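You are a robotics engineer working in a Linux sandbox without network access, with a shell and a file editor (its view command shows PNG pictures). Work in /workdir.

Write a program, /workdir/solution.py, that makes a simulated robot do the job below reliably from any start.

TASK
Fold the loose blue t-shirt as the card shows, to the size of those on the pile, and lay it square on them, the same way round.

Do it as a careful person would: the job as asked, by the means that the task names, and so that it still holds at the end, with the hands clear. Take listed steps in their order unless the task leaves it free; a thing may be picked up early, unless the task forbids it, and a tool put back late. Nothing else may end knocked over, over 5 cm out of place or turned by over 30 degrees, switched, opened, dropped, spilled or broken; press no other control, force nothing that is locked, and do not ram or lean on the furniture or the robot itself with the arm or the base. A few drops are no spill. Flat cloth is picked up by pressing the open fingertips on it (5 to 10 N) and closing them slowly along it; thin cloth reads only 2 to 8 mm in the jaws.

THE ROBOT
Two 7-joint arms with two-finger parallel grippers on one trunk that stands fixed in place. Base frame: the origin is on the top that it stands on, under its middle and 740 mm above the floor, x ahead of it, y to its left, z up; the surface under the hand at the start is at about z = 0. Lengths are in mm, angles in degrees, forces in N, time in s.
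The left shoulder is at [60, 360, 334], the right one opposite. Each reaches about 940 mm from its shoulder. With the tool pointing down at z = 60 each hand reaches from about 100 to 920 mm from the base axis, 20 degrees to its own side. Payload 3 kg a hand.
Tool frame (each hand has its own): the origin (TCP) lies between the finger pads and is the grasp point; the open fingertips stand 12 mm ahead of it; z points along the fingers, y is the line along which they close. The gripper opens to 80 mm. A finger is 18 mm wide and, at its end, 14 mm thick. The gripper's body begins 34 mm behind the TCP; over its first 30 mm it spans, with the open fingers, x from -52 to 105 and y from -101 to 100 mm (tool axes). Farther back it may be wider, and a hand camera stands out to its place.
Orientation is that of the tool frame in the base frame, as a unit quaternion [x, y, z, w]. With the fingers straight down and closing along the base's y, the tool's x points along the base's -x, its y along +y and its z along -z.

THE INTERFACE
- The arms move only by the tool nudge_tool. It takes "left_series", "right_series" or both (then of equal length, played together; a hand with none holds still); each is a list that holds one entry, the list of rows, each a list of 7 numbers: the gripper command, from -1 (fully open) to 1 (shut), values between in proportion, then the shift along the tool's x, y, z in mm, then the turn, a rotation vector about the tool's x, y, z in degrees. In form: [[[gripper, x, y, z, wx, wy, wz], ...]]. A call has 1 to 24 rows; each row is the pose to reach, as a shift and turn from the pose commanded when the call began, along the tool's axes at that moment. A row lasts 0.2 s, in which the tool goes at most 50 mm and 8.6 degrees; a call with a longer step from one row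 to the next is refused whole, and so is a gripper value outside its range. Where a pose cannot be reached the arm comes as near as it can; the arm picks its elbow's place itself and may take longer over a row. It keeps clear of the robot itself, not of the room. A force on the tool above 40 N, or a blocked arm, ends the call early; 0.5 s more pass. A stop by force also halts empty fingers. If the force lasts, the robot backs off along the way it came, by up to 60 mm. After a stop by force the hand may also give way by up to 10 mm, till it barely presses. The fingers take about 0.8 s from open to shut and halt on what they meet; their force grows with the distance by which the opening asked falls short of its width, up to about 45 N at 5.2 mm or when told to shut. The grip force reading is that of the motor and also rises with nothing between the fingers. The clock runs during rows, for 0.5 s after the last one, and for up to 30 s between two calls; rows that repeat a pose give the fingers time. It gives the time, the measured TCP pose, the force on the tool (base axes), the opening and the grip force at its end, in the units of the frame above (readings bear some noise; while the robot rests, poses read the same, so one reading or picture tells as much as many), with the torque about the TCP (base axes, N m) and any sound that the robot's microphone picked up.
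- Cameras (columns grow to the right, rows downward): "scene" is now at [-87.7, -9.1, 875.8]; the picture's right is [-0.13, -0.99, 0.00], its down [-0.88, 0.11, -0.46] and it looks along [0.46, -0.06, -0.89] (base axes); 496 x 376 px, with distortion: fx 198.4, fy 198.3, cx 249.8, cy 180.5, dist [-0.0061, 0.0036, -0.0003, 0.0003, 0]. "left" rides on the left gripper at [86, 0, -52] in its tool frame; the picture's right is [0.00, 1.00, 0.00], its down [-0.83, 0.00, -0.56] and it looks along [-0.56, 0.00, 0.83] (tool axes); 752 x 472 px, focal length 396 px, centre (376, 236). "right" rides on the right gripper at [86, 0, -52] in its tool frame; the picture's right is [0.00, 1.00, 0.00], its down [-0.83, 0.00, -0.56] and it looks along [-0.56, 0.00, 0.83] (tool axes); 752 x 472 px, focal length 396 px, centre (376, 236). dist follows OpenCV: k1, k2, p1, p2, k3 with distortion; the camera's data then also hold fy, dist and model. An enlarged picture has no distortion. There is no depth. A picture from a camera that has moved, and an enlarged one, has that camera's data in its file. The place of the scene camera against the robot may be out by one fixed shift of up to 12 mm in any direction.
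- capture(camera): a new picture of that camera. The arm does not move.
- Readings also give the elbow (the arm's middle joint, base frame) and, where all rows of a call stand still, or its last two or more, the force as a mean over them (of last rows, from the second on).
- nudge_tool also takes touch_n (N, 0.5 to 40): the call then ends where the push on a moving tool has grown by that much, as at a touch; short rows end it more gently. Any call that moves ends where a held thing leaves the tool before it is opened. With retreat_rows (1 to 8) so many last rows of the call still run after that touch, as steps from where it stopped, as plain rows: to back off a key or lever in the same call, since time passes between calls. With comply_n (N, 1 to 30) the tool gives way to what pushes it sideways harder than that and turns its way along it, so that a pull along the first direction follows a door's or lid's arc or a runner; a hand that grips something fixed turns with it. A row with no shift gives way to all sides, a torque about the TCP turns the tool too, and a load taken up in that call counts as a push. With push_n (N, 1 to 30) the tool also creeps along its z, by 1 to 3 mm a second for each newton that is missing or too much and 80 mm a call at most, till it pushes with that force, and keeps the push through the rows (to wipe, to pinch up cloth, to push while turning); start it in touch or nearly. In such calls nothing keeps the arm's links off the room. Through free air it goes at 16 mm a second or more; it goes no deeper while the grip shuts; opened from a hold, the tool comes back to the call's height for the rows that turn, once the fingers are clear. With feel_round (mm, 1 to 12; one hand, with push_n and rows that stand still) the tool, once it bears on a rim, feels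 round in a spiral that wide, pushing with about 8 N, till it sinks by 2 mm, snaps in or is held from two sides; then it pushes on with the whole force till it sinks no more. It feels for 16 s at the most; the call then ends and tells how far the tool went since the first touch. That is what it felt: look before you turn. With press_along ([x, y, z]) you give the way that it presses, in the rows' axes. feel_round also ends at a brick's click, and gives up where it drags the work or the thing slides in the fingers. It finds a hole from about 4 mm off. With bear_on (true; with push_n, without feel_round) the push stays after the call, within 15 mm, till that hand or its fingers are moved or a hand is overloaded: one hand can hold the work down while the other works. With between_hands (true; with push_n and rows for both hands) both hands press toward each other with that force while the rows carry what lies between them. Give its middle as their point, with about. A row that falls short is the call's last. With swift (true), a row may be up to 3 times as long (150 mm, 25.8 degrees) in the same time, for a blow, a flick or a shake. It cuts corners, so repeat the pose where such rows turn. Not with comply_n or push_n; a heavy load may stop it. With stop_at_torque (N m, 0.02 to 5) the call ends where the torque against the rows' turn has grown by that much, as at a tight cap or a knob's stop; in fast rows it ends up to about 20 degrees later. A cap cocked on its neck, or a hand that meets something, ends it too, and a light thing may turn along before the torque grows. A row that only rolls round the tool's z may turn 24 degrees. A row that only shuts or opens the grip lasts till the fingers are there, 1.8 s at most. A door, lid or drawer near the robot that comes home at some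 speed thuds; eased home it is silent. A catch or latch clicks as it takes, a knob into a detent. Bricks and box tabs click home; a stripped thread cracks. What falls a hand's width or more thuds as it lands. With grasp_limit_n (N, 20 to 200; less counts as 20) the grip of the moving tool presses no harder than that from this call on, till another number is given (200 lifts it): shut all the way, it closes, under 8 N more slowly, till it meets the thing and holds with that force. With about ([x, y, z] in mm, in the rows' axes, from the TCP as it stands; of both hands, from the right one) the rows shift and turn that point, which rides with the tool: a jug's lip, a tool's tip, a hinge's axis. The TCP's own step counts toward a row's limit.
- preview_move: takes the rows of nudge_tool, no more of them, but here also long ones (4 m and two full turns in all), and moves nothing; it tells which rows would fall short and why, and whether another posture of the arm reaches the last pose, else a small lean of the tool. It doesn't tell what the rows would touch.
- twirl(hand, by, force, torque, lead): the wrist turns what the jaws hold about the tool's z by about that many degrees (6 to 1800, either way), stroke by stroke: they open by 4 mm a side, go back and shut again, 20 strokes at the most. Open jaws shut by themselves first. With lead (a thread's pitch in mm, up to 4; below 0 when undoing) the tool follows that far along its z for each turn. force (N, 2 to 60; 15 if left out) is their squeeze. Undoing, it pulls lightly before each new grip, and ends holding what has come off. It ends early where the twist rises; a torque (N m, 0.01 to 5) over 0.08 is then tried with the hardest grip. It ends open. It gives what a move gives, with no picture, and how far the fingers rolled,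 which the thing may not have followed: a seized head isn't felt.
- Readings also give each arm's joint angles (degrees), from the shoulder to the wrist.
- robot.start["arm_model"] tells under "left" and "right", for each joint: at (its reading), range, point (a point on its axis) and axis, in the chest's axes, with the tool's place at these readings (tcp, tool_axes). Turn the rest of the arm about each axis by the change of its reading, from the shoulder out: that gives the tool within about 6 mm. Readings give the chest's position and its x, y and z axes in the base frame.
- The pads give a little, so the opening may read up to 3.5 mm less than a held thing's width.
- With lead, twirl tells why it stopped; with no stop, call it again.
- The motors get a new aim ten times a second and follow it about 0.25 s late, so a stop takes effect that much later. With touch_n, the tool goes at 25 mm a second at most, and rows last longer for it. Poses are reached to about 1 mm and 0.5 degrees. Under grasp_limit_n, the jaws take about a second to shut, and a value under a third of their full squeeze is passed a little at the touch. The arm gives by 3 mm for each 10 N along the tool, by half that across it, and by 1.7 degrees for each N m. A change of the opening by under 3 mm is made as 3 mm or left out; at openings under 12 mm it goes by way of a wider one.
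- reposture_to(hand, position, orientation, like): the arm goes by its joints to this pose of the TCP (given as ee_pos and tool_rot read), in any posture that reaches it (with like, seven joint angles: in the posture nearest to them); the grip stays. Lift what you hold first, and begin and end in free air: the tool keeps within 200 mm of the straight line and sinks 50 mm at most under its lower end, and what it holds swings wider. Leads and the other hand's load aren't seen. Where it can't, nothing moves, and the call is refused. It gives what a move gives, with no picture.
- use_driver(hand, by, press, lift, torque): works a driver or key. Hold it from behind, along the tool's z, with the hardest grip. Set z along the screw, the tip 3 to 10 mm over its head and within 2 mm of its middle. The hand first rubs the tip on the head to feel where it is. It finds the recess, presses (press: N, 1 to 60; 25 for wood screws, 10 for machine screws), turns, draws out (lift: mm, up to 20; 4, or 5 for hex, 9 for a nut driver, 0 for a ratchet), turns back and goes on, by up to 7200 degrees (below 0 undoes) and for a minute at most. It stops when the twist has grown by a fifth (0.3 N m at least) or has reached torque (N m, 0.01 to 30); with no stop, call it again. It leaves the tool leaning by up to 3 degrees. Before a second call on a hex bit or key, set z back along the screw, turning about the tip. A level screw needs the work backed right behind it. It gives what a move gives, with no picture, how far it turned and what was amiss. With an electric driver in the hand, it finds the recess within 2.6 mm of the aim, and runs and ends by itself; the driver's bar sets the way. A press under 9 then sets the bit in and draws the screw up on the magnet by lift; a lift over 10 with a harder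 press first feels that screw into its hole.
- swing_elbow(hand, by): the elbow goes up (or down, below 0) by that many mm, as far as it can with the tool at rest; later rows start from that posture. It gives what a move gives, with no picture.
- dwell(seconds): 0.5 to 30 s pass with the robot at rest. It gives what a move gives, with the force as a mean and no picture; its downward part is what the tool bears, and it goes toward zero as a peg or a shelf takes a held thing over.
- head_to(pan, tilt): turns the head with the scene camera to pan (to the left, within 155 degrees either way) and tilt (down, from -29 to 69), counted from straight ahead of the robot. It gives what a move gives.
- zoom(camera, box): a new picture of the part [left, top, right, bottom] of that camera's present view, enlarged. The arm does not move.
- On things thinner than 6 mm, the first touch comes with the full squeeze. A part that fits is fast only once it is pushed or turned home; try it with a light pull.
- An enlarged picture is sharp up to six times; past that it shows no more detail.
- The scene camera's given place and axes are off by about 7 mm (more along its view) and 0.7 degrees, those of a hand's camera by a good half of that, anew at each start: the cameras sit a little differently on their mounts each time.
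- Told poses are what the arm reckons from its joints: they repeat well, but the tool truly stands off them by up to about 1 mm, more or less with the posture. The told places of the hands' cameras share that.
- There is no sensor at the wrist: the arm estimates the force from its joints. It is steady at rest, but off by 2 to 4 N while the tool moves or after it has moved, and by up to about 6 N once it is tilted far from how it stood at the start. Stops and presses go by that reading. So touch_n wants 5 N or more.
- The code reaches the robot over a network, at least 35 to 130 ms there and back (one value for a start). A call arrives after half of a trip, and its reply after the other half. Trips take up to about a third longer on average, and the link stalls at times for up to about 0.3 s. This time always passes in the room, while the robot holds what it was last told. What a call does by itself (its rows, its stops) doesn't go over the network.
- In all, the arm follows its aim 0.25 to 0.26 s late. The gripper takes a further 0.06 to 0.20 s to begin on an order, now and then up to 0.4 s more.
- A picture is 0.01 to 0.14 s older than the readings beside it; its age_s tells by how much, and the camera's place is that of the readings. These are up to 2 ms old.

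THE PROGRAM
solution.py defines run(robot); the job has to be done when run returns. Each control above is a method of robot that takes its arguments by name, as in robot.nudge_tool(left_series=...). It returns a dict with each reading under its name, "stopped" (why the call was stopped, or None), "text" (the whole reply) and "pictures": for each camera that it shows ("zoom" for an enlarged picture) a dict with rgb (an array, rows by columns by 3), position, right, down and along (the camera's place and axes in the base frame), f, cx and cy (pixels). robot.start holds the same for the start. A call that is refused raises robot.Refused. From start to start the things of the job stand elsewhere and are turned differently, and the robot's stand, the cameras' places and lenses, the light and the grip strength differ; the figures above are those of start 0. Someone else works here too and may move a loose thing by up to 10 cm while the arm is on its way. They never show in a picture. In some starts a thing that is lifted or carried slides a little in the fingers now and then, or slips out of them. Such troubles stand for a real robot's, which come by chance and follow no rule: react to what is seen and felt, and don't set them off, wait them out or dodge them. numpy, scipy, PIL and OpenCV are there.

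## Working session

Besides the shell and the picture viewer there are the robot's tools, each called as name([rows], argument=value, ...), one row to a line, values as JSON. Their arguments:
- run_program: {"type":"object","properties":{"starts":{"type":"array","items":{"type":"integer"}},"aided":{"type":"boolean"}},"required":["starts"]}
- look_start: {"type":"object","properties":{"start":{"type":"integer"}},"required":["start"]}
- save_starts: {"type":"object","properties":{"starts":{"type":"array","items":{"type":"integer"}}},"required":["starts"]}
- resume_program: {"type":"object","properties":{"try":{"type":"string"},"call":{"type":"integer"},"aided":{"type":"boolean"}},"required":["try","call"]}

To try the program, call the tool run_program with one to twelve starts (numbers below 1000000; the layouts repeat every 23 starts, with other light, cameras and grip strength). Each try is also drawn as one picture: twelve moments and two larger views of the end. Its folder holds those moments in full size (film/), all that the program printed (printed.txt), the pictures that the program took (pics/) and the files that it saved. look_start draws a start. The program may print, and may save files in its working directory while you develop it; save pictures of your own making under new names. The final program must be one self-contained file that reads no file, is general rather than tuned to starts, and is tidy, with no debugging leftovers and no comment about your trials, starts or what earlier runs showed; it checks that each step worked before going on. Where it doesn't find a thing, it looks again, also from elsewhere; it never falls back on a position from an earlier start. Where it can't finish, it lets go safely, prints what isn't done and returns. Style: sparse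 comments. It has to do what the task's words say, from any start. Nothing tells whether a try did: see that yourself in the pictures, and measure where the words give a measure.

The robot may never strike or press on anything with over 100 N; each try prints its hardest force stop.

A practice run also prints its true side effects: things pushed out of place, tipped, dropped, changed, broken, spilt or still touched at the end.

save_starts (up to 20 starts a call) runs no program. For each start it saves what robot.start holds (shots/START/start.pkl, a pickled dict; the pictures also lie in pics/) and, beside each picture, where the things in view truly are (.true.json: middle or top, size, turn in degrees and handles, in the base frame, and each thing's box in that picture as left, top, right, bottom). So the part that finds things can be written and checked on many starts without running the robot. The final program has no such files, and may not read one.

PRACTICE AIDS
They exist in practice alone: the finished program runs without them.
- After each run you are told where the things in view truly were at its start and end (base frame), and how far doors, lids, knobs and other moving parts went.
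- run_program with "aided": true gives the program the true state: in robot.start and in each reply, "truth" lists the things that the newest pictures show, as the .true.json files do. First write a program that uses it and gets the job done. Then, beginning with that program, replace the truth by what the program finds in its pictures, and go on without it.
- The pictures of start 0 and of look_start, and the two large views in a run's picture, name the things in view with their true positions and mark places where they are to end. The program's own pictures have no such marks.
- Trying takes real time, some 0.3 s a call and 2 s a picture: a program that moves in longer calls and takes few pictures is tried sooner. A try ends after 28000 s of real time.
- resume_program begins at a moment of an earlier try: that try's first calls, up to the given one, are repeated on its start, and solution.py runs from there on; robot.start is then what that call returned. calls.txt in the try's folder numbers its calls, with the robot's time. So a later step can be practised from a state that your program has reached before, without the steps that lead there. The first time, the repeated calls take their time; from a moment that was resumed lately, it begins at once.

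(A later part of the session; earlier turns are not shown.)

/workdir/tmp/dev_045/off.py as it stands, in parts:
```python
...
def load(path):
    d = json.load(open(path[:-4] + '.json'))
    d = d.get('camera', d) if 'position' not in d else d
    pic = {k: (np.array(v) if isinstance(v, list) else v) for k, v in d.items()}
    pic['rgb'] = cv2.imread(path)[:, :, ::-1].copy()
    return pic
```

```bash
cd /workdir; cat dev/dbg.py dev/job.py dev/spread.py
```

```text
import time, builtins, pickle
T0 = time.time()
def log(*a):
    with open("log.txt", "a") as f: builtins.print(*[np.round(x, 1).tolist() if isinstance(x, np.ndarray) else (round(float(x), 2) if isinstance(x, (float, np.floating)) else x) for x in a], file=f)
def trace(s, part, options):
    r = s.now
    with open("trace.txt", "a") as f:
        f.write(f"{r['t']} w{time.time()-T0:.0f} n{len(next(iter(part.values())))} {options} " + " | ".join(f"{h[0]} {r[h+'_ee_pos']} e{np.round(s.measured(h)-s.aim[h][:6],0).tolist()} q{[round(v) for v in r[h+'_joint angles']]} w{r[h+'_grip_width']} g{r[h+'_gripper_force']} F{r[h+'_wrist_force']}" for h in part) + "\n")
    if r["stopped"] and "as much as was asked" not in r["stopped"]: log(r["t"], "STOP", r["stopped"][:120])
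    for h in part:
        if dist(s.measured(h), s.aim[h][:6]) > 8 and not options: log(r["t"], "SHORT", h, s.measured(h), "aim", s.aim[h][:6], r[h + "_joint angles"], " / ".join(l for l in r["text"].split("\n") if ": " not in l[:22])[:300])
def shirt_truth(r):
    for t in (r.get("truth") or []):
        if t["name"] == "blue t-shirt": return t
_n = [0]
def save(top, tag, marks=(), t=None, lines=(), crop=(50, 560)):
    im = top[:, :, ::-1].copy()
    for l in lines: cv2.polylines(im, [np.round(map_px(l) * 16).astype(np.int32)], True, (0, 255, 255), 1, cv2.LINE_AA, 4)
    for p in marks: cv2.circle(im, tuple(int(round(v)) for v in map_px(p)), 3, (0, 0, 255), -1)
    if t:
        log("   truth", [[int(v) for v in p] for p in t["own_corners"] + [t["neck"]]], "top", t["top_z"], "corners", [[int(v) for v in p[:2]] for p in t["corners"]])
        for p, s in zip(t["own_corners"] + [t["neck"]], ["H1", "H2", "S1", "S2", "N"]):
            q = tuple(int(round(v)) for v in map_px(p)); cv2.circle(im, q, 2, (0, 255, 0), -1); cv2.putText(im, s, q, 0, 0.4, (0, 255, 0), 1)
    _n[0] += 1
    cv2.imwrite(f"v{_n[0]:02d}_{tag}.png", im[:400 if crop[1] < 600 else None, crop[0]:crop[1]])
def which(robot):
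    xs = [549.7,572.2,484.4,509.5,484.8,549.0,551.6,556.5,534.3,576.9,522.3,636.5,558.0,601.2,601.6,549.6,524.6,514.8,551.5,569.3,607.2,554.9,516.5]
    return int(np.argmin(np.abs(np.array(xs) - robot.start["left_ee_pos"][0])))

def keep(j, tag):
    _n[0] += 1
    pickle.dump(dict(pic=j.pic, truth=j.reply.get("truth"), wall=j.room.wall, card=(j.room.card.origin, j.room.card.heading)), open(f"k{_n[0]:02d}_{tag}.pkl", "wb"))
def sketch(j, tag, frame=None, top=None, marks=(), lines=(), crop=(50, 560)):
    full = np.vstack([HALF, HALF[::-1] * [-1, 1]]); _n[0] -= 1
    save(j.top, tag, marks, shirt_truth(j.reply), list(lines) + ([frame.table(full)] if frame else []) + ([top.table(full[full[:, 1] < 60])] if top else []), crop)


class Spot:
    """A place on the cloth's edge and the way out of the cloth there; a corner also has the way to its tip."""

    def __init__(self, p, out, tip=None, inset=12.0, opening=36.0, thick=2.4, aside=22.0):
        self.p, self.out, self.inset, self.opening, self.thick = np.array(p, float), unit(out), inset, opening, thick
        self.tip = None if tip is None else unit(tip)
        self.aside = np.zeros(2) if tip is None else aside * (self.tip - self.out * (self.tip @ self.out))
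        self.hover, self.shift = np.zeros(2), np.zeros(2)

    def middle(self):
        return self.p - self.inset * self.out - self.aside

    def above(self, z=100):
        return at(self.middle() + self.hover, z)


def near_yaw(yaw, play=(10, 20, 30)):
    """Yaws round a wanted one, each with its cost."""
    return {yaw + d: 1.2 * abs(d) for d in (0, *play, *np.negative(play))}


def either_way(h, p, out, play=(15, 30, 45)):
    """The yaws with which a hand at p closes about along out."""
    mid = heading(p - FOOT[h]) - 30 * SIDE[h]
    return {mid + wrap(yaw - mid): cost for s in (90, -90) for yaw, cost in near_yaw(heading(out) + s, play).items()}


def pair(x, y, z, span, down=0.0):
    half = perp(along(down)) * span / 2
    return {"left": at((x, y) + half, z), "right": at((x, y) - half, z)}


class Hands(Arms):
    """Looking at the shirt, pinching it and carrying it."""

    def __init__(self, robot):
        super().__init__(robot)
        self.room = self.top = self.shape = None
        self.pads = {h: [PADS] + [find_pads(p) for c, p in robot.start["pictures"].items() if c == h] for h in HANDS}

    def withdraw(self, hands):
        """Brings empty hands up, away from the wall and to their own side, without turning them."""
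        ways = {}
        for h in hands:
            x, y, z = self.pos(h)
            if z < 370 or x > self.room.wall - 200:
                aside = [np.clip(x, 300, self.room.wall - 260), SIDE[h] * max(SIDE[h] * y, 130), max(z, 380)]
                ways[h] = [([min(x, self.room.wall - 75), y, max(z, 110)],), (aside, None, OPEN)]
        if ways:
            self.move(ways)

    def station(self, places):
        """Brings empty hands to (place, turn), in a natural posture."""
        self.withdraw(places)
        plain = {h: (*place, OPEN) for h, place in places.items() if abs(self.now[h + "_joint angles"][4]) < 125}
        if plain:
            self.move(plain, rest=1)
        for h, (goal, turn) in places.items():
            if abs(self.now[h + "_joint angles"][2] - self.posture(h, goal, turn)[2]) > 12 or dist(self.aim[h][:5], np.r_[goal, turn]) > 5:
                if self.pos(h)[0] < self.room.wall - 190:
                    self.reposture(h, goal, turn)

    def picture(self, h):
        reply = self.robot.capture(camera=h)
        self.reply = reply  # DEV
        pic = reply["pictures"][h]
        if self.width(h) > 78:
            self.pads[h].append(find_pads(pic))
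        pic = remounted(pic, np.median(self.pads[h], 0))
        self.pic = pic  # DEV
        return pic

    def see(self, pic, z=3.0):
        """Finds the loose shirt in a picture; False if it is not there or runs out of it."""
        self.top = top_view(pic, z)
        mask = ndi.binary_fill_holes(largest(blue(self.top) & self.room.free))
        self.shape = Shape(mask)
        shown = top_view(pic, z, np.ones(np.shape(pic["rgb"])[:2], np.uint8)) > 0
        return self.shape.area > 12000 and shown[ndi.binary_dilation(mask, iterations=3)].all()

    def look(self, tag="", near=False):
        far = self.room.wall - 290
        for x, y in [(far, 70), (340, 70), (340, -90), (far, 240)][near:]:
            self.station({"left": ([x, y, 620], (0, -27)), "right": ([360, -420, 430], (0, 0))})
            whole = self.see(self.picture("left"))
            keep(self, tag)  # DEV
            if whole:
                return
        if self.shape.area < 12000:
            raise Trouble("the shirt is not to be seen")

    def approach(self, h, spot, yaws, leans):
        turn, margin = self.room.turn(h, [at(spot.middle(), 14), spot.above()], yaws, leans)
        log("  take", h, spot.middle(), np.array(turn), margin)  # DEV
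        if margin < -8:
            raise Trouble("the cloth is out of reach")
        return turn

    def take(self, spots, yaws, leans=LEANS, via=None):
        """Pinches the cloth's edge at one spot for each hand, after a close look at it."""
        turns = {h: self.approach(h, s, yaws[h], leans) for h, s in spots.items()}
        ways = {h: [(s.above(240) if via is None else via, turns[h], jaws(s.opening)), (s.above(),)] for h, s in spots.items()}
        if len(spots) == 2 and (spots["left"].p - spots["right"].p)[1] < 100:
            first = max(HANDS, key=lambda h: spots[h].p[0])
            if first == "right":
                self.go({"left": ([330, 260, 420], (0, 0))})
            self.go({first: ways.pop(first)})
        self.go(ways, rest=1)
        self.upright(spots)
        for h, s in spots.items():
            self.aim_at(h, s)
            turns[h] = self.approach(h, s, {turns[h][0]: 0}, leans)
        low = {h: 12 * np.cos(np.radians(t[1])) + 9 * abs(np.sin(np.radians(t[1]))) + spots[h].thick - 1.6 for h, t in turns.items()}
        self.go({h: (at(s.middle(), low[h] + 22), turns[h]) for h, s in spots.items()})
        down = {h: [(at(s.middle(), low[h] + z),) for z in (10, 5, 0)] for h, s in spots.items()}
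        if not self.move(down, touch_n=16):
            for h in spots:
                if self.now[h + "_wrist_force"][2] < 10:
                    self.move({h: down[h][-1]}, step=5, touch_n=12)
        self.go({h: (None, None, SHUT) for h in spots}, rest=1)
        log("  pinch", self.now["t"], {h: (self.now[h + "_ee_pos"], self.width(h), self.now[h + "_wrist_force"][2]) for h in spots})  # DEV
        self.holding(spots)

    def aim_at(self, h, s):
        top = top_view(self.picture(h), s.thick)
        close = Shape(blue(top))
        shift = self.shape.shift(close.mask, warmth(top) > 0.1, s.p)
        p = close.edge(s.p + shift, s.out) if s.tip is None else close.tip(s.p + shift, s.tip, 30)
        log("  fine", h, shift, None if p is None else p - s.p)  # DEV
        if p is None or dist(p, s.p) > 45:
            raise Trouble("the cloth is not where it was")
        s.p, s.shift = p, shift

    def lift(self, hands, z):
        ways = {h: [(self.pos(h) + [0, 0, 8],), (at(self.pos(h), z),)] for h in hands}
        if not self.move(ways):
            self.go(ways, step=15)
        self.holding(hands)

    def holding(self, hands):
        if not all(map(self.holds, hands)):
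            raise Trouble("the cloth is not in the fingers")

    def carry(self, path, yaws, leans=LEANS, **options):
        """Moves the hands through places {hand: place}, each with the yaw given for it and the lean that it needs."""
        ways = {h: [] for h in path[0]}
        for places, yaw in zip(path, yaws if isinstance(yaws, list) else [yaws] * len(path)):
            for h in ways:
                turn, margin = self.room.turn(h, [places[h]], {yaw[h]: 0}, leans)
                if margin < 5: log("  tight", h, places[h], np.array(turn), margin)  # DEV
                ways[h].append((places[h], turn))
        self.go(ways, **options)
        self.holding(ways)

    def let_go(self, hands=HANDS, comb=(0, 0)):
        self.go({h: [(None, None, jaws(26)), (self.pos(h) + at(comb, 2),), (self.pos(h) + at(comb, 45),)] for h in hands})

    def set_down(self):
        """After a mishap: lays down what a hand still holds and opens both."""
        held = [h for h in HANDS if self.holds(h)]
        high = [h for h in held if self.pos(h)[2] > 120]
        if len(held) == 1 and high:
            h, other = HANDS[::SIDE[held[0]]]
            self.station({other: ([360, -420 * SIDE[h], 430], (0, 0))})
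            self.move({h: [([380, -20 * SIDE[h], self.pos(h)[2]], (0, 0)), ([400, 60 + 160 * SIDE[h], 40],)]})
        elif high:
            x = np.mean([self.pos(h)[0] for h in held])
            self.move({h: (at(self.pos(h) + [np.clip(x, 330, 520) - x, 0, 0], 60),) for h in held})
        self.move({h: [(None, None, jaws(40)), (self.pos(h) + [0, 0, 50 * (self.pos(h)[2] < 200)],)] for h in HANDS})


# The hanging shirt first meets the table this far ahead of the robot.
NEAREST = 100.0


class Spreading(Hands):
    """Step 1 of the card: the shirt ends flat and face down, with its hem by the wall."""

    def spread(self):
        sides, last = itertools.cycle((90, 180, 135, 225, 45, 180, 270)), None
        for turn in range(SPREAD_TRIES):
            self.look(f"s{turn}", near=self.shape is None)
            body, hem = self.hem()
            frame = body or self.shoulders()
            face_up = frame and self.print_shows(frame, 190 if body else 110)
            sleeves = frame and self.sleeve_tips(frame, face_up)
            ready = body and not face_up and abs(wrap(body.heading)) < 90
            log(self.now["t"], "STATE", turn, "area", self.shape.area / AREA, "up", face_up, "body", body and round(body.heading), "frame", frame and round(frame.heading), "sleeves", bool(sleeves))  # DEV
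            sketch(self, f"s{turn}", body, None if body else frame, list(hem or ()) + list(sleeves or ())[:1])  # DEV
            if ready and self.lies_flat(body):
                return
            try:
                if ready and last != "hem":
                    last = "hem"
                    self.hang_by_hem(hem, body)
                elif sleeves and last != "sleeves" and abs(wrap(heading(sleeves[0] - sleeves[1]) - 90)) < 60:
                    last = "sleeves"
                    self.hang_by_sleeves(sleeves)
                elif sleeves and last != "lead":
                    last = "lead"
                    self.open_out(sleeves[0], unit(sleeves[0] - sleeves[1]))
                else:
                    last = None
                    self.open_out(*self.corner(next(sides)))
            except (Trouble, self.robot.Refused) as trouble:
                log(self.now["t"], "TROUBLE", str(trouble)[:200])  # DEV
                self.set_down()
        raise Trouble("the shirt does not come to lie flat")

    def print_shows(self, frame, start):
        top = cv2.GaussianBlur(self.top.astype(np.float32), (0, 0), 0.7)
        red, inner = top[..., 0] / (top[..., 2] + 5), self.shape.depth > 12
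        v, u = frame.own(points(inner & (red > np.median(red[inner]) + 0.2))).T
        return bool(((np.abs(v) < 80) & (u > start) & (u < 320)).sum() * CELL ** 2 > 400)

    def hem(self):
        """The place of the lower body, if it lies open, and the hem's corners on its sides +1 and -1."""
        found = [(0.0, None, None)]
        for body in self.shape.fits(BODY, AHEAD, 2) + self.shape.fits(BODY, np.add(AHEAD, 180), 2):
            corners = [self.shape.tip(body.table(HALF[-2] * [s, 1]), np.array([s, 0.8]) @ body.axes, 70) for s in (1, -1)]
            off = np.abs(self.shape.inside(body.table(BODY[0])))
            wings = self.shape.inside(body.table([(s * 185, u) for s in (1, -1) for u in range(90, 200, 10)])).reshape(2, -1).max(1)
            log("  hem", body.heading, np.percentile(off, [50, 80, 100]), wings)  # DEV
            if all(c is not None for c in corners) and np.percentile(off, 80) < 20 and off.max() < 60 and wings.min() > -12:
                found.append((self.shape.agreement(body, BODY, 12).mean() + 0.01 * np.minimum(wings, 10).sum(), body, corners))
        return max(found, key=lambda f: f[0])[1:]

    def shoulders(self):
        """The place of collar and shoulders, if they lie open between the sleeves."""
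        middle = np.abs(TOP[0][:, 0]) < 140
        frames = [self.shape.refine(f, TOP) for f in self.shape.fits(SHIRT) + self.shape.fits(TOP)]
        found = [(self.shape.agreement(f, TOP)[middle].mean(), f) for f in frames if self.sleeve_tips(f, False)]
        log("  shoulders", [round(float(f[0]), 2) for f in found])  # DEV
        return max([(0.7, None)] + found, key=lambda f: f[0])[1]

    def sleeve_tips(self, frame, face_up):
        """Both sleeve tips, or None; with the first in the left hand, the shirt hangs facing the robot."""
        sides = (-1, 1) if face_up else (1, -1)
        tips = [self.shape.tip(frame.table([s * 245, 115]), s * frame.side, 85) for s in sides]
        return tips if all(t is not None for t in tips) and dist(*tips) > 400 and self.shape.area > 0.45 * AREA else None

    def lies_flat(self, body):
        top = self.shape.refine(self.shape.fits(SHIRT, AHEAD)[0], TOP)
        shoulders = np.abs(self.shape.inside(top.table(TOP[0][np.abs(TOP[0][:, 0]) < 110]))).max()
        hem = np.abs(self.shape.inside(body.table([(v, HALF[-1, 1]) for v in range(-110, 111, 20)]))).max()
        across, short = body.own(top.origin)
        log("  flat", shoulders, hem, across, short, wrap(top.heading - body.heading))  # DEV
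        return (abs(wrap(body.heading)) < 14 and abs(wrap(top.heading - body.heading)) < 7 and self.shape.area > 0.85 * AREA
                and shoulders < 26 and hem < 14 and abs(across) < 35 and -35 < short < 20)

    def corner(self, toward):
        """A sharp corner that the left hand reaches, on one side of the cloth if there is one."""
        def worth(corner):
            p, out, sharp = corner
            margin = self.room.turn("left", [at(p - 16 * out, 14)], either_way("left", p, out))[1]
            return 0.5 * sharp + unit(p - self.shape.points.mean(0)) @ along(toward) - 3 * (margin < 0)
        return max(self.shape.corners(), key=worth)[:2]

    def open_out(self, p, out):
        """Hangs the shirt by one corner, then by that and the one that hung lowest."""
        log("OPEN_OUT", p, out)  # DEV
        self.take({"left": Spot(p, out, out, inset=16, opening=44, thick=3.5)}, {"left": either_way("left", p, out)})
        foot, head = np.array([270, max(self.room.right, -110)]), np.array([self.room.wall - 190, 0.0])
        head[1] = foot[1] + np.sqrt(570 ** 2 - (head - foot)[0] ** 2)
        way = unit(head - foot)
        yaw = {"left": heading(way) - 90}
        self.go({"left": (at(self.pos("left") + [40 * (p[0] < 200), 0, 0], 150),)})
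        self.carry([{"left": at(foot, 620)}], yaw, smooth=True)
        self.carry([{"left": at(foot + s * way, z)} for s, z in ((0, 545), (60, 515), (490, 100), (570, 30))], yaw)
        self.station({"right": (at(foot + [70, 0], 430), (0, -20))})
        self.see(self.picture("right"))
        keep(self, "rope")  # DEV
        p = max((c[0] for c in self.shape.corners()), key=lambda c: dist(c, head))
        out = unit(p - head)
        sketch(self, "rope", marks=[p])  # DEV
        self.take({"right": Spot(p, out, out, thick=3)}, {"right": near_yaw(heading(out) + 90)})
        end = self.room.wall - 92
        start = max(end - 395, 255)
        self.lay_wide([(start, 420)], [(start, 365), (start + 50, 333), (end - 110, 130), (end, 24)])

    def hang_by_sleeves(self, tips):
        """Lays the shirt out toward the robot, which leaves its hem smooth by the wall."""
        log("SLEEVES", np.array(tips))  # DEV
        spots = {h: Spot(p, p - q, p - q, inset=14, opening=40, thick=3) for h, p, q in zip(HANDS, tips, tips[::-1])}
        self.take(spots, dict.fromkeys(HANDS, near_yaw(heading(tips[0] - tips[1]) - 90, (15, 30, 45))))
        start = self.room.wall - 105
        end = max(start - 345, 285)
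        self.lay_wide([(start, 430)], [(start, 375), (start - 50, 340), (end + 80, 130), (end, 45)])

    def lay_wide(self, hang, lay):
        """Lifts two far corners and lays out what hangs between them; the ways are lists of (x, z)."""
        span = min(self.raise_pair(100) - 4, 500)
        y = max(self.room.right + span / 2, 0)
        log("  span", span)  # DEV
        for way in ([(340, 430)] + hang, lay):
            self.carry([pair(x, y, z, span) for x, z in way], dict.fromkeys(HANDS, 0), smooth=True)
        self.let_go()

    def hang_by_hem(self, corners, body):
        """Lifts the shirt clear by its hem and draws it out along the table, clear of the card."""
        log("HEM", np.array(corners), VARIANT)  # DEV
        spots = {h: Spot(p, SIDE[h] * body.side, SIDE[h] * body.side + body.down) for h, p in zip(HANDS, corners)}
        self.take(spots, dict.fromkeys(HANDS, near_yaw(body.heading, (10, 20))))
        span, wall = self.raise_pair(70) + 6, self.room.wall
        slope = self.room.middle / (wall - 60 - NEAREST)
        down = float(np.degrees(np.arctan(slope)))
        end = wall - 60 - slope * span / 2
        early = max(end - NEAREST - 465, 0)
        ways = [[(end - 90, 250), (end - 60, 495)],
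                [(end - 60, 495), (NEAREST, 495)] if VARIANT else [(end - 30, 455), (end - 250, 280), (NEAREST + 70, 300), (NEAREST, 495)],
                [(NEAREST, 462), (NEAREST + early + 55, 410), (end - 110, 130), (end, 24)]]
        log("  span", span)  # DEV
        for way in ways:
            self.carry([pair(x, slope * (x - NEAREST), z, span, down) for x, z in way], dict.fromkeys(HANDS, down), smooth=True)
        self.let_go()

    def raise_pair(self, z):
        self.lift(HANDS, z)
        return dist(*map(self.pos, HANDS))
```

```bash
cd /workdir; cat dev/fold.py dev/stack.py dev/top.py dev/devlib.py dev/main.py; cat dev/mock.py
```

```text
# Where the first fold line runs at the sleeve and at the hem, and how far the second is from the edge that it leaves.
FIRST_LINE, SECOND_LINE = np.array([96.0, 104.0]), np.array([190.0, 198.0])
SLEEVE, HEM = 100.0, 440.0
# The last fold: share of the way, height and yaw of the hands.
ROLL = [(0.14, 65, 118), (0.45, 100, 85), (0.72, 115, 55), (1, 32, 45)]


class Folding(Spreading):
    """Steps 2 to 4 of the card."""

    def fold(self):
        top = self.shape.refine(self.shape.fits(SHIRT, AHEAD)[0], TOP)
        frame = Frame(top.origin, heading(self.hem()[0].table(HALF[-1]) - top.origin))
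        self.fold_side(frame, 1, FIRST_LINE)
        self.fold_side(frame, -1, SECOND_LINE - [self.edge_at(frame, 1, u) for u in (SLEEVE, HEM)])
        self.fold_over()

    def edge_at(self, frame, side, u):
        own = frame.own(self.shape.points)
        return (side * own[np.abs(own[:, 1] - u) < 12, 0]).max(initial=0)

    def length(self, frame):
        own = frame.own(self.shape.points)
        return np.percentile(own[np.abs(own[:, 0]) < 60, 1], 99.7)

    def retry(self, step, done, what, tag=""):
        """Does a step, and again if the shirt has stayed as it was."""
        for _ in range(3):
            before = self.shape.area
            try:
                step()
            except Trouble as trouble:
                log(self.now["t"], "TROUBLE", str(trouble)[:200])  # DEV
                self.set_down()
            self.look(tag)
            sketch(self, tag)  # DEV
            if done():
                return
            if abs(self.shape.area / before - 1) > 0.05:
                break
        raise Trouble(what + " did not come out neat")

    def fold_side(self, frame, side, lines):
        def straight():
            stations = np.arange(60, 460, 20)
            off = np.array([self.edge_at(frame, side, u) for u in stations]) - np.interp(stations, (SLEEVE, HEM), lines)
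            log("  edges", lines, *[np.array([self.edge_at(frame, s, u) for u in (60, 100, 160, 245, 340, 440)]) for s in (1, -1)], self.length(frame))  # DEV
            return np.abs(off).max() < 30
        self.retry(lambda: self.turn_in(frame, side, lines), straight, "a side's fold", "side")

    def turn_in(self, frame, side, lines):
        """Folds one side in: the arm on that side takes the hem's corner, the other the sleeve."""
        own, other = HANDS[::side]
        out, to_tip = side * frame.side, np.array([side * 0.95, -0.1]) @ frame.axes
        sleeve = self.shape.tip(frame.table([side * 230, 100]), to_tip, 75)
        corner = self.shape.tip(frame.table([side * 165, self.length(frame)]), out + frame.down, 70)
        if sleeve is None or corner is None:
            raise Trouble("the side is not there")
        spots = {other: Spot(sleeve, out, to_tip, inset=14, thick=3), own: Spot(corner, out, out + frame.down, inset=10)}
        yaws = dict.fromkeys(HANDS, {frame.heading: 0})
        self.go({own: (at(corner - 70 * frame.down + 30 * out, 400), (frame.heading, 0)),
                 other: (at(frame.table([-side * 130, 130]), 300), (frame.heading, 0))})
        self.upright(HANDS)
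        self.take({other: spots[other]}, yaws, via=at(frame.table([0, 130]), 130))
        self.take({own: spots[own]}, yaws)
        ways = {}
        for (h, spot), line in zip(spots.items(), lines):
            grip = self.pos(h)[:2]
            beyond = side * frame.own(grip - spot.shift)[0] - line
            ways[h] = self.arch(grip, grip - 2 * beyond * out, 22 if side > 0 else 28)
        self.carry([{h: ways[h][i] for h in HANDS} for i in range(4)], dict.fromkeys(HANDS, frame.heading), step=30)
        self.let_go()

    @staticmethod
    def arch(start, goal, end):
        """A pointed arch, on which the flap stays slack and does not pull at its fold."""
        top = 16 + 0.4 * dist(start, goal)
        return [at(start + (goal - start) * t, z) for t, z in ((0.25, 8 + top / 2), (0.5, top), (0.75, (top + end) / 2), (1, end))]

    def fold_over(self):
        def square():
            size = self.package(0)[1]
            log("PACK", size, self.shape.area / size.prod())  # DEV
            return np.abs(size - SIZE).max() < 45
        self.retry(self.collar_to_hem, square, "the last fold", "pack")

    def package(self, toward):
        """The folded shirt's middle, facing toward its collar, and its size."""
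        frame = box_frame(self.shape, toward)
        return frame, np.ptp(frame.own(self.shape.points), axis=0)

    def strip(self):
        """The middle line of the shirt with its sides in, from the collar tips on."""
        frame = box_frame(self.shape, 0)
        frame = Frame(frame.table([0, frame.own(self.shape.points)[:, 1].min()]), frame.heading)
        us = np.arange(60, 450, 30)
        slope, v = np.polyfit(us, [(self.edge_at(frame, 1, u) - self.edge_at(frame, -1, u)) / 2 for u in us], 1)
        return Frame(frame.table([v, 0]), frame.heading + np.degrees(slope))

    def collar_to_hem(self):
        """Rolls the collar half over onto the hem half, low enough to keep the sleeves shut in."""
        frame, spots = self.strip(), {}
        for h, side in SIDE.items():
            v = self.edge_at(frame, side, 70)
            p = self.shape.edge(frame.table([side * (v - 16), 35]), -frame.down, 60)
            if p is None:
                raise Trouble("the shoulder is not there")
            spots[h] = Spot(p + np.array([side * 16, 4]) @ frame.axes, np.array([side, -1]) @ frame.axes, inset=10, opening=40, thick=4.5)
            spots[h].hover = 50 * frame.down
        self.take(spots, {h: {frame.heading - 135 * SIDE[h]: 0} for h in HANDS}, [30])
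        shift = np.mean([s.shift for s in spots.values()], 0)
        starts = np.array([self.pos(h)[:2] for h in HANDS])
        v, u = frame.own(starts - shift).T
        goals = frame.table(np.c_[v, self.length(frame) + 8 - u]) + shift
        goals -= frame.down * max(goals[:, 0].max() - (self.room.wall - 68), 0)
        log("  span", dist(*starts), apart({h: self.aim[h] for h in HANDS}), v, u, self.length(frame), goals)  # DEV
        path = [dict(zip(HANDS, (at(p, z) for p in starts + t * (goals - starts)))) for t, z, _ in ROLL]
        self.carry(path, [{h: frame.heading - yaw * SIDE[h] for h in HANDS} for _, _, yaw in ROLL], (18, 24, 30), step=45)
        self.let_go()


# The fingers' height over the pile, by the way that is left to go.
TOW_LEFT, TOW_HEIGHT = (0, 24, 75, 150, 225, 420, 560), (28, 50, 85, 95, 85, 60, 0)
# The shirt stretches behind the fingers; the aim allows for it.
LANDING = (-4, 10)


class Stacking(Folding):
    """Brings the folded shirt onto the pile."""

    def stack(self):
        start, size = self.package(0)
        self.survey_card()
        self.survey_pile()
        self.station({"right": ([330, -330, 400], (-45, 0))})
        self.tow(start, size)
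        self.inspect("tow")  # DEV
        self.square_up()

    def overhang(self):
        """The side over which the shirt juts most: the way out of it, how far, and where along it."""
        shape = Shape(pile_mask(top_view(self.look_down(self.pile.origin), self.height + 5)))
        own, found = self.pile.own(shape.points), []
        for out in np.array([(1, 0), (-1, 0), (0, 1), (0, -1)]):
            over, place = own @ out - np.abs(out) @ SIZE / 2, own @ perp(out)
            most = np.sort(over)[-12]
            found.append((out, most, np.clip(place[over > most - 6].mean(), -55, 55)))
        log("  over", [round(float(f[1])) for f in found])  # DEV
        return max(found, key=lambda f: f[1])

    def square_up(self):
        for n in range(2):
            out, over, place = self.overhang()
            if over < 9:
                return
            edge, way = self.pile.table(out * SIZE / 2 + place * perp(out)), out @ self.pile.axes
            path = [at(edge + d * way, self.height + z) for d, z in ((over + 25, 90), (over + 25, -8), (over + 5, -8), (11, 10), (5, 16), (25, 30), (25, 110))]
            mid = heading(edge - FOOT["right"]) + 30
            turn, margin = self.room.turn("right", path, {mid + wrap(heading(way) + s - mid): 0 for s in (0, 180)})
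            log("PUSH", out, over, place, edge, np.array(turn), margin)  # DEV
            if margin < -8:
                return
            self.go({"right": [(at(path[0], 330), turn, OPEN), (path[0],)]})
            self.move({"right": [(p,) for p in path[1:5]]}, step=12, touch_n=12)
            log("  pushed", self.now["right_ee_pos"], path[4], self.now["right_wrist_force"])  # DEV
            self.go({"right": [(p,) for p in path[5:]]})
            self.inspect(f"push{n}")  # DEV

    def survey_card(self):
        wall = self.room.wall
        for place in ([270, -400, 500], [270, -520, 520], [300, -250, 520]):
            self.station({"right": (place, (0, -5))})
            card = find_card(self.picture("right"), wall)
            if card:
                self.room = Room(wall, card)
                log("room", wall, card.origin, card.heading)  # DEV
                return
        raise Trouble("the card is not to be seen")

    def look_down(self, p):
        """A picture of a place, from as nearly above it as the right arm gets."""
        x = max(p[0] + 53, 170)
        self.station({"right": ([x, p[1], 480], (0, -27 - np.degrees((x - 53 - p[0]) / 500)))})
        return self.picture("right")

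    def survey_pile(self):
        for place in ((140, -600), (140, -780), (400, -650)):
            mask = pile_mask(top_view(self.look_down(place), 50))
            if mask.sum() * CELL ** 2 > 20000:
                pics = [self.look_down(points(mask).mean(0) + [0, d]) for d in (50, -50)]
                self.pile, self.height = find_pile(pics)
                pickle.dump(dict(pics=pics, truth=self.reply.get("truth")), open("pile.pkl", "wb")); log("pile", self.pile.origin, self.pile.heading, self.height, self.pile_truth())  # DEV
                return
        raise Trouble("the pile is not to be seen")

    def pile_truth(self):  # DEV
        return [(t["centre"], t["yaw"] + 90) for t in self.reply.get("truth") or [] if t["name"].startswith("folded") and t["centre"][2] > 45]  # DEV

    def inspect(self, tag):  # DEV
        pics = [self.look_down(self.pile.origin + d) for d in ([0, 0], [0, 60], [60, 0])]  # DEV
        pickle.dump(dict(pics=pics, truth=self.reply.get("truth"), pile=(self.pile.origin, self.pile.heading, self.height)), open(f"{tag}.pkl", "wb"))  # DEV
        t = shirt_truth(self.reply)  # DEV
        if t: log(self.now["t"], "END", tag, self.pile.own(t["corners"]).round().astype(int), "top", t["top_z"], self.pile_truth())  # DEV

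    def tow(self, start, size):
        """Tows the shirt by the outer corner of its fold, which keeps its layers together."""
        out = np.array([-1, -1]) @ start.axes
        spot = Spot(self.shape.tip(start.table(-size / 2), out, 60), out, out, inset=20, opening=44, thick=6)
        self.take({"right": spot}, {"right": near_yaw(heading(out) + 90, (10, 20))})
        grip, yaw = self.pos("right")[:2], self.turn("right")[0]
        hand, _, pull, _ = tow_plan(Frame(start.origin + spot.shift, start.heading), grip, Frame(self.pile.table(LANDING), self.pile.heading), self.room)
        gone = np.r_[0, np.cumsum(np.linalg.norm(np.diff(hand, axis=0), axis=1))]
        log("TOW", start.origin + spot.shift, start.heading, size, start.own(grip - spot.shift), hand[-1], gone[-1])  # DEV
        pickle.dump(dict(hand=hand, pull=pull, start=(start.origin + spot.shift, start.heading), size=size, pile=(self.pile.origin, self.pile.heading, self.height), card=(self.room.card.origin, self.room.card.heading)), open("plan.pkl", "wb"))  # DEV
        heights = np.minimum(self.height + np.interp(gone[-1] - gone, TOW_LEFT, TOW_HEIGHT), 40 + 0.8 * gone)
        self.carry([{"right": at(p, z)} for p, z in zip(hand, heights)], [{"right": yaw + a} for a in pull - pull[0]], step=45)
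        self.let_go(["right"], comb=10 * along(pull[-1]))


class Job(Stacking):
    def survey(self):
        self.go({h: (at(self.pos(h), 430),) for h in HANDS})
        self.go({"left": ([350, 70, 620], (0, -27)), "right": ([270, -400, 500], (0, -5))}, rest=2)
        wall = find_wall(self.picture("left"))
        self.room = Room(wall, find_card(self.picture("right"), wall))
        log("room", wall, self.room.card.origin, self.room.card.heading)  # DEV


def scan(j, tag):
    """Stereo pictures of the package on the table."""
    j.see(j.pic); f = j.package(0)[0]; x = min(f.origin[0] - 60, j.room.wall - 230); pics = []
    for dx, dy in ((0, 0), (0, 60), (-60, 0), (0, -60)):
        j.go({"left": ([x + dx, f.origin[1] + dy, 400], (0, -18))}, rest=1); pics.append(j.picture("left"))
    pickle.dump(dict(pics=pics, truth=j.reply.get("truth"), pile=(f.origin, f.heading, 0)), open(f"{tag}.pkl", "wb"))
def resume(robot, wall=None, card=((450, -450), 0)):
    j = Job(robot)
    if wall: j.room = Room(wall, Frame(*card))
    else: j.survey()
    return j


SPREAD_TRIES = 8
def run(robot):
    global VARIANT
    VARIANT = which(robot) in (0, 9, 15, 7, 11, 16)
    job = Job(robot)
    job.survey()
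    try: job.spread(); log("FLAT"); job.fold(); job.stack()
    except Trouble as t: log("GAVE UP", t)
    except Exception:
        import traceback; log("CRASH", traceback.format_exc()[-900:])
"""usage: mock.py startK world... ; world = png (crop 50:560 top view) | pkl | m:png (mirrored) | flat | strip | half | pack"""
import sys, os, pickle, shutil, runpy, numpy as np, cv2
from scipy.spatial.transform import Rotation as Rot
os.chdir('/workdir'); G = runpy.run_path('solution.py'); MAP, top_view, map_px, Frame, HALF = (G[k] for k in ('MAP', 'top_view', 'map_px', 'Frame', 'HALF'))
K = int(sys.argv[1]); S = pickle.load(open(f'runs/041_start{K}/survey.pkl', 'rb')); START = pickle.load(open(f'shots/{K}/start.pkl', 'rb'))
wall = G['find_wall'](S['over'][0])
def poly(im, P, c=(25, 62, 120)): cv2.fillPoly(im, [np.round(map_px(np.array(P, float)) * 8).astype(np.int32)], c, cv2.LINE_AA, 3); return im
def empty():
    im = np.zeros((470, 820, 3), np.uint8); im[:] = (150, 120, 80); im[MAP[..., 0] > wall] = 150; return im
def world(n):
    f = Frame((wall - 535, 5), 1.5); full = np.vstack([HALF, HALF[::-1] * [-1, 1]])
    if n == 'flat': return poly(empty(), f.table(full))
    if n in ('half', 'halfr'): return poly(empty(), f.table(np.c_[np.clip(full[:, 0], *((-999, 104) if n == 'half' else (-104, 999))), full[:, 1]]))
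    if n == 'T2': return poly(empty(), f.table(np.c_[full[:, 0], np.maximum(full[:, 1], 112)]))
    if n == 'strip': return poly(empty(), f.table(np.c_[np.clip(full[:, 0], -104, 104), full[:, 1]]))
    if n == 'pack': return poly(empty(), f.table([(104, 236), (104, 472), (-104, 472), (-104, 236)]))
    if n.endswith('pkl'): return top_view(pickle.load(open(n, 'rb'))['pic'])
    im = empty(); a = cv2.imread(n.split(':')[-1])[:, :, ::-1]; im[:a.shape[0], 50:50 + a.shape[1]] = a
    return np.roll(im[:, ::-1], -119 - 105, 1).copy() if n.startswith('m:') else im
W = [top_view(S['over'][0])] + [world(n) for n in sys.argv[2:]]
class Robot:
    class Refused(Exception): pass
    def __init__(s):
        s.start = START; s.r = {k: v for k, v in START.items() if k != 'pictures'}; s.i = 0; s.n = 0; s.r['stopped'] = None; s.g = dict(left=-1, right=-1)
    def nudge_tool(s, touch_n=None, **k):
        rel = False; s.r['stopped'] = None
        for h in s.g:
            if h + '_series' not in k: continue
            rows = np.array(k[h + '_series'][0]); assert len(rows) <= 24; d = np.diff(np.vstack([np.zeros(7), rows]), axis=0)
            assert np.linalg.norm(d[:, 1:4], axis=1).max() <= 50, 'step'
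            R = Rot.from_rotvec(np.vstack([np.zeros(3), rows[:, 4:]]), degrees=True); assert np.degrees((R[:-1].inv() * R[1:]).magnitude()).max() <= 8.6, 'turn'
            assert np.abs(rows[:, 0]).max() <= 1
            q = Rot.from_quat(s.r[h + '_tool_rot']); p = s.r[h + '_ee_pos'] + q.apply(rows[-1, 1:4])
            if touch_n and p[1] < -400 and p[2] < 74 and rows[-1, 0] > 0.5: p[2] = 74; s.r['stopped'] = 'touch: as much as was asked'
            Rr = (q * R).as_matrix(); yw = np.degrees(np.unwrap(np.r_[np.arctan2(-q.as_matrix()[1, 0], -q.as_matrix()[0, 0]), np.arctan2(-Rr[:, 1, 0], -Rr[:, 0, 0])]))
            j = list(s.r[h + '_joint angles']); j[6] += G['SIDE'][h] * (yw[-1] - yw[0]); s.r[h + '_joint angles'] = j
            s.r[h + '_ee_pos'] = p.round(1).tolist(); s.r[h + '_tool_rot'] = (q * R[-1]).as_quat().tolist()
            rel |= s.g[h] == 1 and rows[-1, 0] < 1; s.g[h] = rows[-1, 0]; s.r[h + '_grip_width'] = max(3, (1 - s.g[h]) * 40)
        s.i += rel; s.r['t'] = round(s.r['t'] + .2 * len(rows) + .6, 1); return dict(s.r)
    def reposture_to(s, hand, position, orientation, like=None):
        s.r[hand + '_joint angles'] = like; s.r[hand + '_ee_pos'] = position; s.r[hand + '_tool_rot'] = orientation; return dict(s.r)
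    def swing_elbow(s, hand, by): return dict(s.r)
    def dwell(s, seconds): return dict(s.r)
    def capture(s, camera):
        s.n += 1; q = Rot.from_quat(s.r[camera + '_tool_rot'])
        if s.n == 2 or (camera == 'right' and np.allclose(s.r['right_ee_pos'], [270, -400, 500], atol=2)): return dict(pictures={camera: S['card'][0]})
        pic = dict(position=s.r[camera + '_ee_pos'] + q.apply([86, 0, -52]), right=q.apply([0, 1, 0]), down=q.apply([-.829, 0, -.559]), along=q.apply([-.559, 0, .829]), f=396, cx=376, cy=236)
        w = W[min(s.i, len(W) - 1)]; z = 3
        if s.g['left'] == 1 and s.g['right'] < 1 and s.r['left_ee_pos'][1] > 280:
            p = np.array(s.r['left_ee_pos'][:2]); f = Frame(p, G['heading']([270, -110] - p)); w = poly(empty(), f.table([(0, 0), (90, 400), (0, 540), (-90, 400)]))
        if pic['position'][1] < -430 and s.g[camera] < 1: w = top_view(S['pile0'][0], 54); z = 54
        v, u = np.indices((472, 752)); d = pic['along'] + ((u - 375.5) / 396)[..., None] * pic['right'] + ((v - 235.5) / 396)[..., None] * pic['down']
        P = pic['position'] + d * ((z - pic['position'][2]) / np.minimum(d[..., 2], -1e-3))[..., None]
        pic['rgb'] = cv2.remap(w, map_px(P[..., :2]).astype(np.float32), None, cv2.INTER_LINEAR); return dict(pictures={camera: pic})
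shutil.rmtree('tmp/mock', ignore_errors=True); os.makedirs('tmp/mock'); os.chdir('tmp/mock')
G['run'](Robot())
```

```bash
cd /workdir; cat dev/tr.sh dev/sum.sh; for k in 23 26 41; do echo == $k; tail -12 runs/053_start$k/log.txt | cut -c1-420; done; python -c "
import pickle;s=pickle.load(open('shots/0/start.pkl','rb'));import pprint;pprint.pprint(s['arm_model'],width=200,compact=True)"
```

```text
#!/bin/bash
# usage: tr.sh run t0 t1
awk -v a=$2 -v b=$3 '$1>=a && $1<=b' /workdir/runs/$1/trace.txt | sed -E 's/ w[0-9]+ n/ n/; s/ g[0-9.]+ F\[[^],]*,[^],]*, / F[/g; s/, /,/g; s/\.[0-9],/,/g; s/\.[0-9]\]/]/g; s/-0([],])/0\1/g; s/ e\[0,0,0,0,0,0\]//g; s/\{\} //' | cut -c1-220
#!/bin/bash
# usage: sum.sh NNN [pattern]
for d in $(ls -d /workdir/runs/$1_start* | sort -V); do echo "== $(basename $d)"; grep -E "${2:-STATE|TROUBLE|STOP|CRASH|Error|FLAT|GAVE|tight|reposture}" $d/log.txt | cut -c1-${3:-150}; done
== 23
  take left [175.0, 73.4] [-134.6, 30.0] 4.61
  fine right [0.0, 2.0] [6.0, 8.1]
  take right [194.0, -81.3] [135.4, 30.0] 7.26
232.1 SHORT right [193.9, -81.1, 27.6, 135.3, 30.1, -0.0] aim [194.0, -81.3, 17.8, 135.4, 30.0, 0.0] [73.5, 14.0, -12.9, 159.7, 94.3, 32.0, -166.6] left joints allow a turn about the tool's z of: [100.0, -250.0] / right joints allow a turn about the tool's z of: [280.0, -40.0]
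  pinch 232.1 {'left': ([175.3, 74.5, 30.2], 0.0, 0.6), 'right': ([193.9, -81.1, 27.6], 1.6, 1.4)}
232.1 TROUBLE the cloth is not in the fingers
233.7 SHORT right [194.2, -81.8, 77.3, 135.2, 30.0, -0.1] aim [194.0, -81.3, 67.8, 135.4, 30.0, 0.0] [73.2, 0.9, -13.5, 165.3, 80.2, 29.6, -152.2] left joints allow a turn about the tool's z of: [100.0, -270.0] / right joints allow a turn about the tool's z of: [270.0, -50.0]
236.3 SHORT right [300.3, -131.1, 390.0, 135.4, 29.9, 0.0] aim [300.0, -130.0, 380.0, 135.4, 30.0, 0.0] [46.8, -39.1, -15.9, 147.3, 19.9, 77.3, -105.9] left joints allow a turn about the tool's z of: [160.0, -240.0] / right joints allow a turn about the tool's z of: [260.0, -160.0]
240.7 SHORT right [360.3, -420.0, 440.1, 0.1, -0.1, 0.0] aim [360.0, -420.0, 430.0, 0.0, 0.0, 0.0] [-14.1, -46.6, 2.0, 143.4, 1.5, 83.3, -13.0] left joints allow a turn about the tool's z of: [250.0, -70.0] / right joints allow a turn about the tool's z of: [200.0, -260.0]
   truth [[643, 36, 16], [637, -28, 20], [276, 41, 31], [245, 38, 16], [170, 4, 2]] top 38.0 corners [[180, -86], [648, -86], [648, 81], [170, 85]]
PACK [188.0, 494.0] 0.95
GAVE UP the last fold did not come out neat
== 26
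  tight right [241.7, -88.6, 65.0] [120.4, 18.0] 0.01
  tight right [612.0, -73.1, 32.0] [47.4, 30.0] 3.98
340.9 SHORT left [290.9, 73.7, 80.1, -101.6, 18.1, 0.1] aim [607.4, 87.1, 32.0, -42.6, 30.0, 0.0] [150.7, 92.5, -80.4, 160.7, 116.7, 95.7, -111.2] left hand out of reach, approached as far as the arm can: row 5 (row 5: the arm would meet the robot's body; short by 10.0 mm and 2.0 degrees) / left joints allow a turn about the tool's z of: [100.0, 0.0] / right joints allow a turn about the tool's z of: [230.0, -190.0]
340.9 SHORT right [308.7, -86.1, 82.7, 104.3, 17.8, -0.2] aim [612.0, -73.1, 32.0, 47.4, 30.0, 0.0] [1.9, 8.1, 49.6, 159.8, 63.4, 8.9, -116.0] left hand out of reach, approached as far as the arm can: row 5 (row 5: the arm would meet the robot's body; short by 10.0 mm and 2.0 degrees) / left joints allow a turn about the tool's z of: [100.0, 0.0] / right joints allow a turn about the tool's z of: [230.0, -190.0]
340.9 TROUBLE a move fell short
344.2 SHORT left [291.6, 75.1, 135.5, -101.5, 18.0, -0.2] aim [300.0, 130.0, 380.0, -101.6, 18.1, 0.0] [150.3, 97.7, -90.9, 161.8, 108.6, 104.3, -109.5] left hand out of reach, approached as far as the arm can: row 2 (row 2: the arm would meet the robot's body; short by 37.0 mm and 0.0 degrees) / left joints allow a turn about the tool's z of: [90.0, 0.0] / right joints allow a turn about the tool's z of: [230.0, -11
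344.2 SHORT right [308.7, -93.9, 173.7, 103.8, 18.1, 0.3] aim [308.7, -130.0, 380.0, 104.3, 17.8, 0.0] [3.1, -21.4, 45.6, 163.1, 57.9, 36.2, -105.0] left hand out of reach, approached as far as the arm can: row 2 (row 2: the arm would meet the robot's body; short by 37.0 mm and 0.0 degrees) / left joints allow a turn about the tool's z of: [90.0, 0.0] / right joints allow a turn about the tool's z of: [230.0, -110.0]
345.0 SHORT left [291.7, 75.2, 135.3, -101.5, 18.0, -0.2] aim [390.0, 70.0, 620.0, 0.0, -27.0, 0.0] [150.3, 97.7, -90.9, 161.8, 108.6, 104.3, -109.6] left hand out of reach, approached as far as the arm can: row 1 (row 1: the arm would meet the robot's body; short by 35.0 mm and 8.0 degrees) / left joints allow a turn about the tool's z of: [90.0, 0.0] / right joints allow a turn about the tool's z of: [230.0, -120.0
345.0 SHORT right [312.0, -117.0, 192.5, 96.4, 16.6, 0.2] aim [360.0, -420.0, 430.0, 0.0, 0.0, 0.0] [2.9, -29.2, 43.3, 165.6, 56.6, 40.5, -98.1] left hand out of reach, approached as far as the arm can: row 1 (row 1: the arm would meet the robot's body; short by 35.0 mm and 8.0 degrees) / left joints allow a turn about the tool's z of: [90.0, 0.0] / right joints allow a turn about the tool's z of: [230.0, -120.0]
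   truth [[624, 43, 9], [612, -21, 18], [315, 26, 23], [257, 50, 37], [239, -1, 2]] top 54.0 corners [[207, -68], [634, -80], [627, 97], [224, 88]]
PACK [198.0, 434.0] 0.93
GAVE UP the last fold did not come out neat
== 41
  swing left [93, -7, -39, 166, 64, 28, -139] [110, 330, 655] [93, -7, -39, 166, 64, 28, -138] [110, 330, 655] [-0.1, 1.3, 9.8, -0.0, 0.1, 0.1]
  swing right [91, -2, -42, 163, 61, 33, -144] [114, -312, 652] [91, -2, -42, 163, 61, 33, -144] [114, -312, 652] [0.6, -0.0, 0.2, 0.1, 0.1, -0.2]
  fine left [-4.0, -2.0] [0.0, -5.8]
  take left [170.6, 65.1] [-133.0, 30.0] 4.47
  fine right [-6.0, -2.0] [1.2, 5.7]
  take right [193.3, -82.8] [137.0, 30.0] 7.3
227.3 SHORT left [170.4, 66.2, 49.9, -133.2, 30.4, -0.0] aim [170.6, 65.1, 39.8, -133.0, 30.0, 0.0] [162.1, -37.2, -105.6, 167.3, 56.0, -6.7, -137.9] left joints allow a turn about the tool's z of: [130.0, -270.0] / right joints allow a turn about the tool's z of: [280.0, -40.0]
  pinch 231.7 {'left': ([171.4, 67.7, 35.6], 0.0, -2.0), 'right': ([193.4, -83.2, 23.1], 2.6, 1.6)}
231.7 TROUBLE the cloth is not in the fingers
   truth [[633, 36, 16], [629, -19, 24], [261, 42, 28], [244, 31, 11], [164, -7, 2]] top 38.0 corners [[178, -88], [633, -88], [633, 94], [164, 75]]
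PACK [189.9, 489.1] 0.94
GAVE UP the last fold did not come out neat
{'left': {'at': [34.64, 14.76, 3.9, 104.57, -1.16, 60.8, 38.88],
          'axis': [[0.0, 0.0, -1.0], [0.5683, 0.8228, 0.0], [-0.2096, 0.1448, -0.967], [0.6211, 0.7835, -0.0173], [-0.6782, 0.5484, 0.4892], [0.629, 0.7774, 0.0004], [0.001, -0.0012, 1.0]],
          'point': [[60.0, 360.0, 0.0], [60.0, 360.0, 0.0], [126.2, 314.2, 305.6], [188.5, 264.4, 284.6], [481.4, 29.7, 168.7], [481.4, 29.7, 168.7], [549.7, -25.5, 61.6]],
          'range': [[-164.0, 164.0], [-99.0, 99.0], [-164.0, 164.0], [6.0, 174.0], [-164.0, 164.0], [-33.0, 179.0], [-209.0, 119.0]],
          'slides': [False, False, False, False, False, False, False],
          'tcp': [549.6, -25.4, -38.4],
          'tool_axes': [[-1.0, 0.0016, 0.001], [0.0016, 1.0, 0.0012], [-0.001, 0.0012, -1.0]]},
 'right': {'at': [-30.75, -41.22, 4.7, 160.05, 3.55, 61.1, -28.94],
           'axis': [[0.0, 0.0, 1.0], [0.5114, 0.8594, 0.0], [-0.5663, 0.337, 0.7521], [0.4566, 0.888, -0.054], [0.7664, -0.4235, -0.483], [0.4837, 0.8752, 0.0002], [0.0004, -0.0001, -1.0]],
           'point': [[60.0, -360.0, 0.0], [60.0, -360.0, 0.0], [-119.0, -253.5, 237.7], [-62.4, -279.3, 291.9], [269.2, -456.7, 178.5], [269.2, -456.7, 178.5], [346.3, -499.3, 71.6]],
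           'range': [[-164.0, 164.0], [-99.0, 99.0], [-164.0, 164.0], [6.0, 174.0], [-164.0, 164.0], [-33.0, 179.0], [-209.0, 119.0]],
           'slides': [False, False, False, False, False, False, False],
           'tcp': [346.3, -499.3, -28.4],
           'tool_axes': [[-1.0, -0.0002, -0.0004], [-0.0002, 1.0, -0.0001], [0.0004, -0.0001, -1.0]]}}
```

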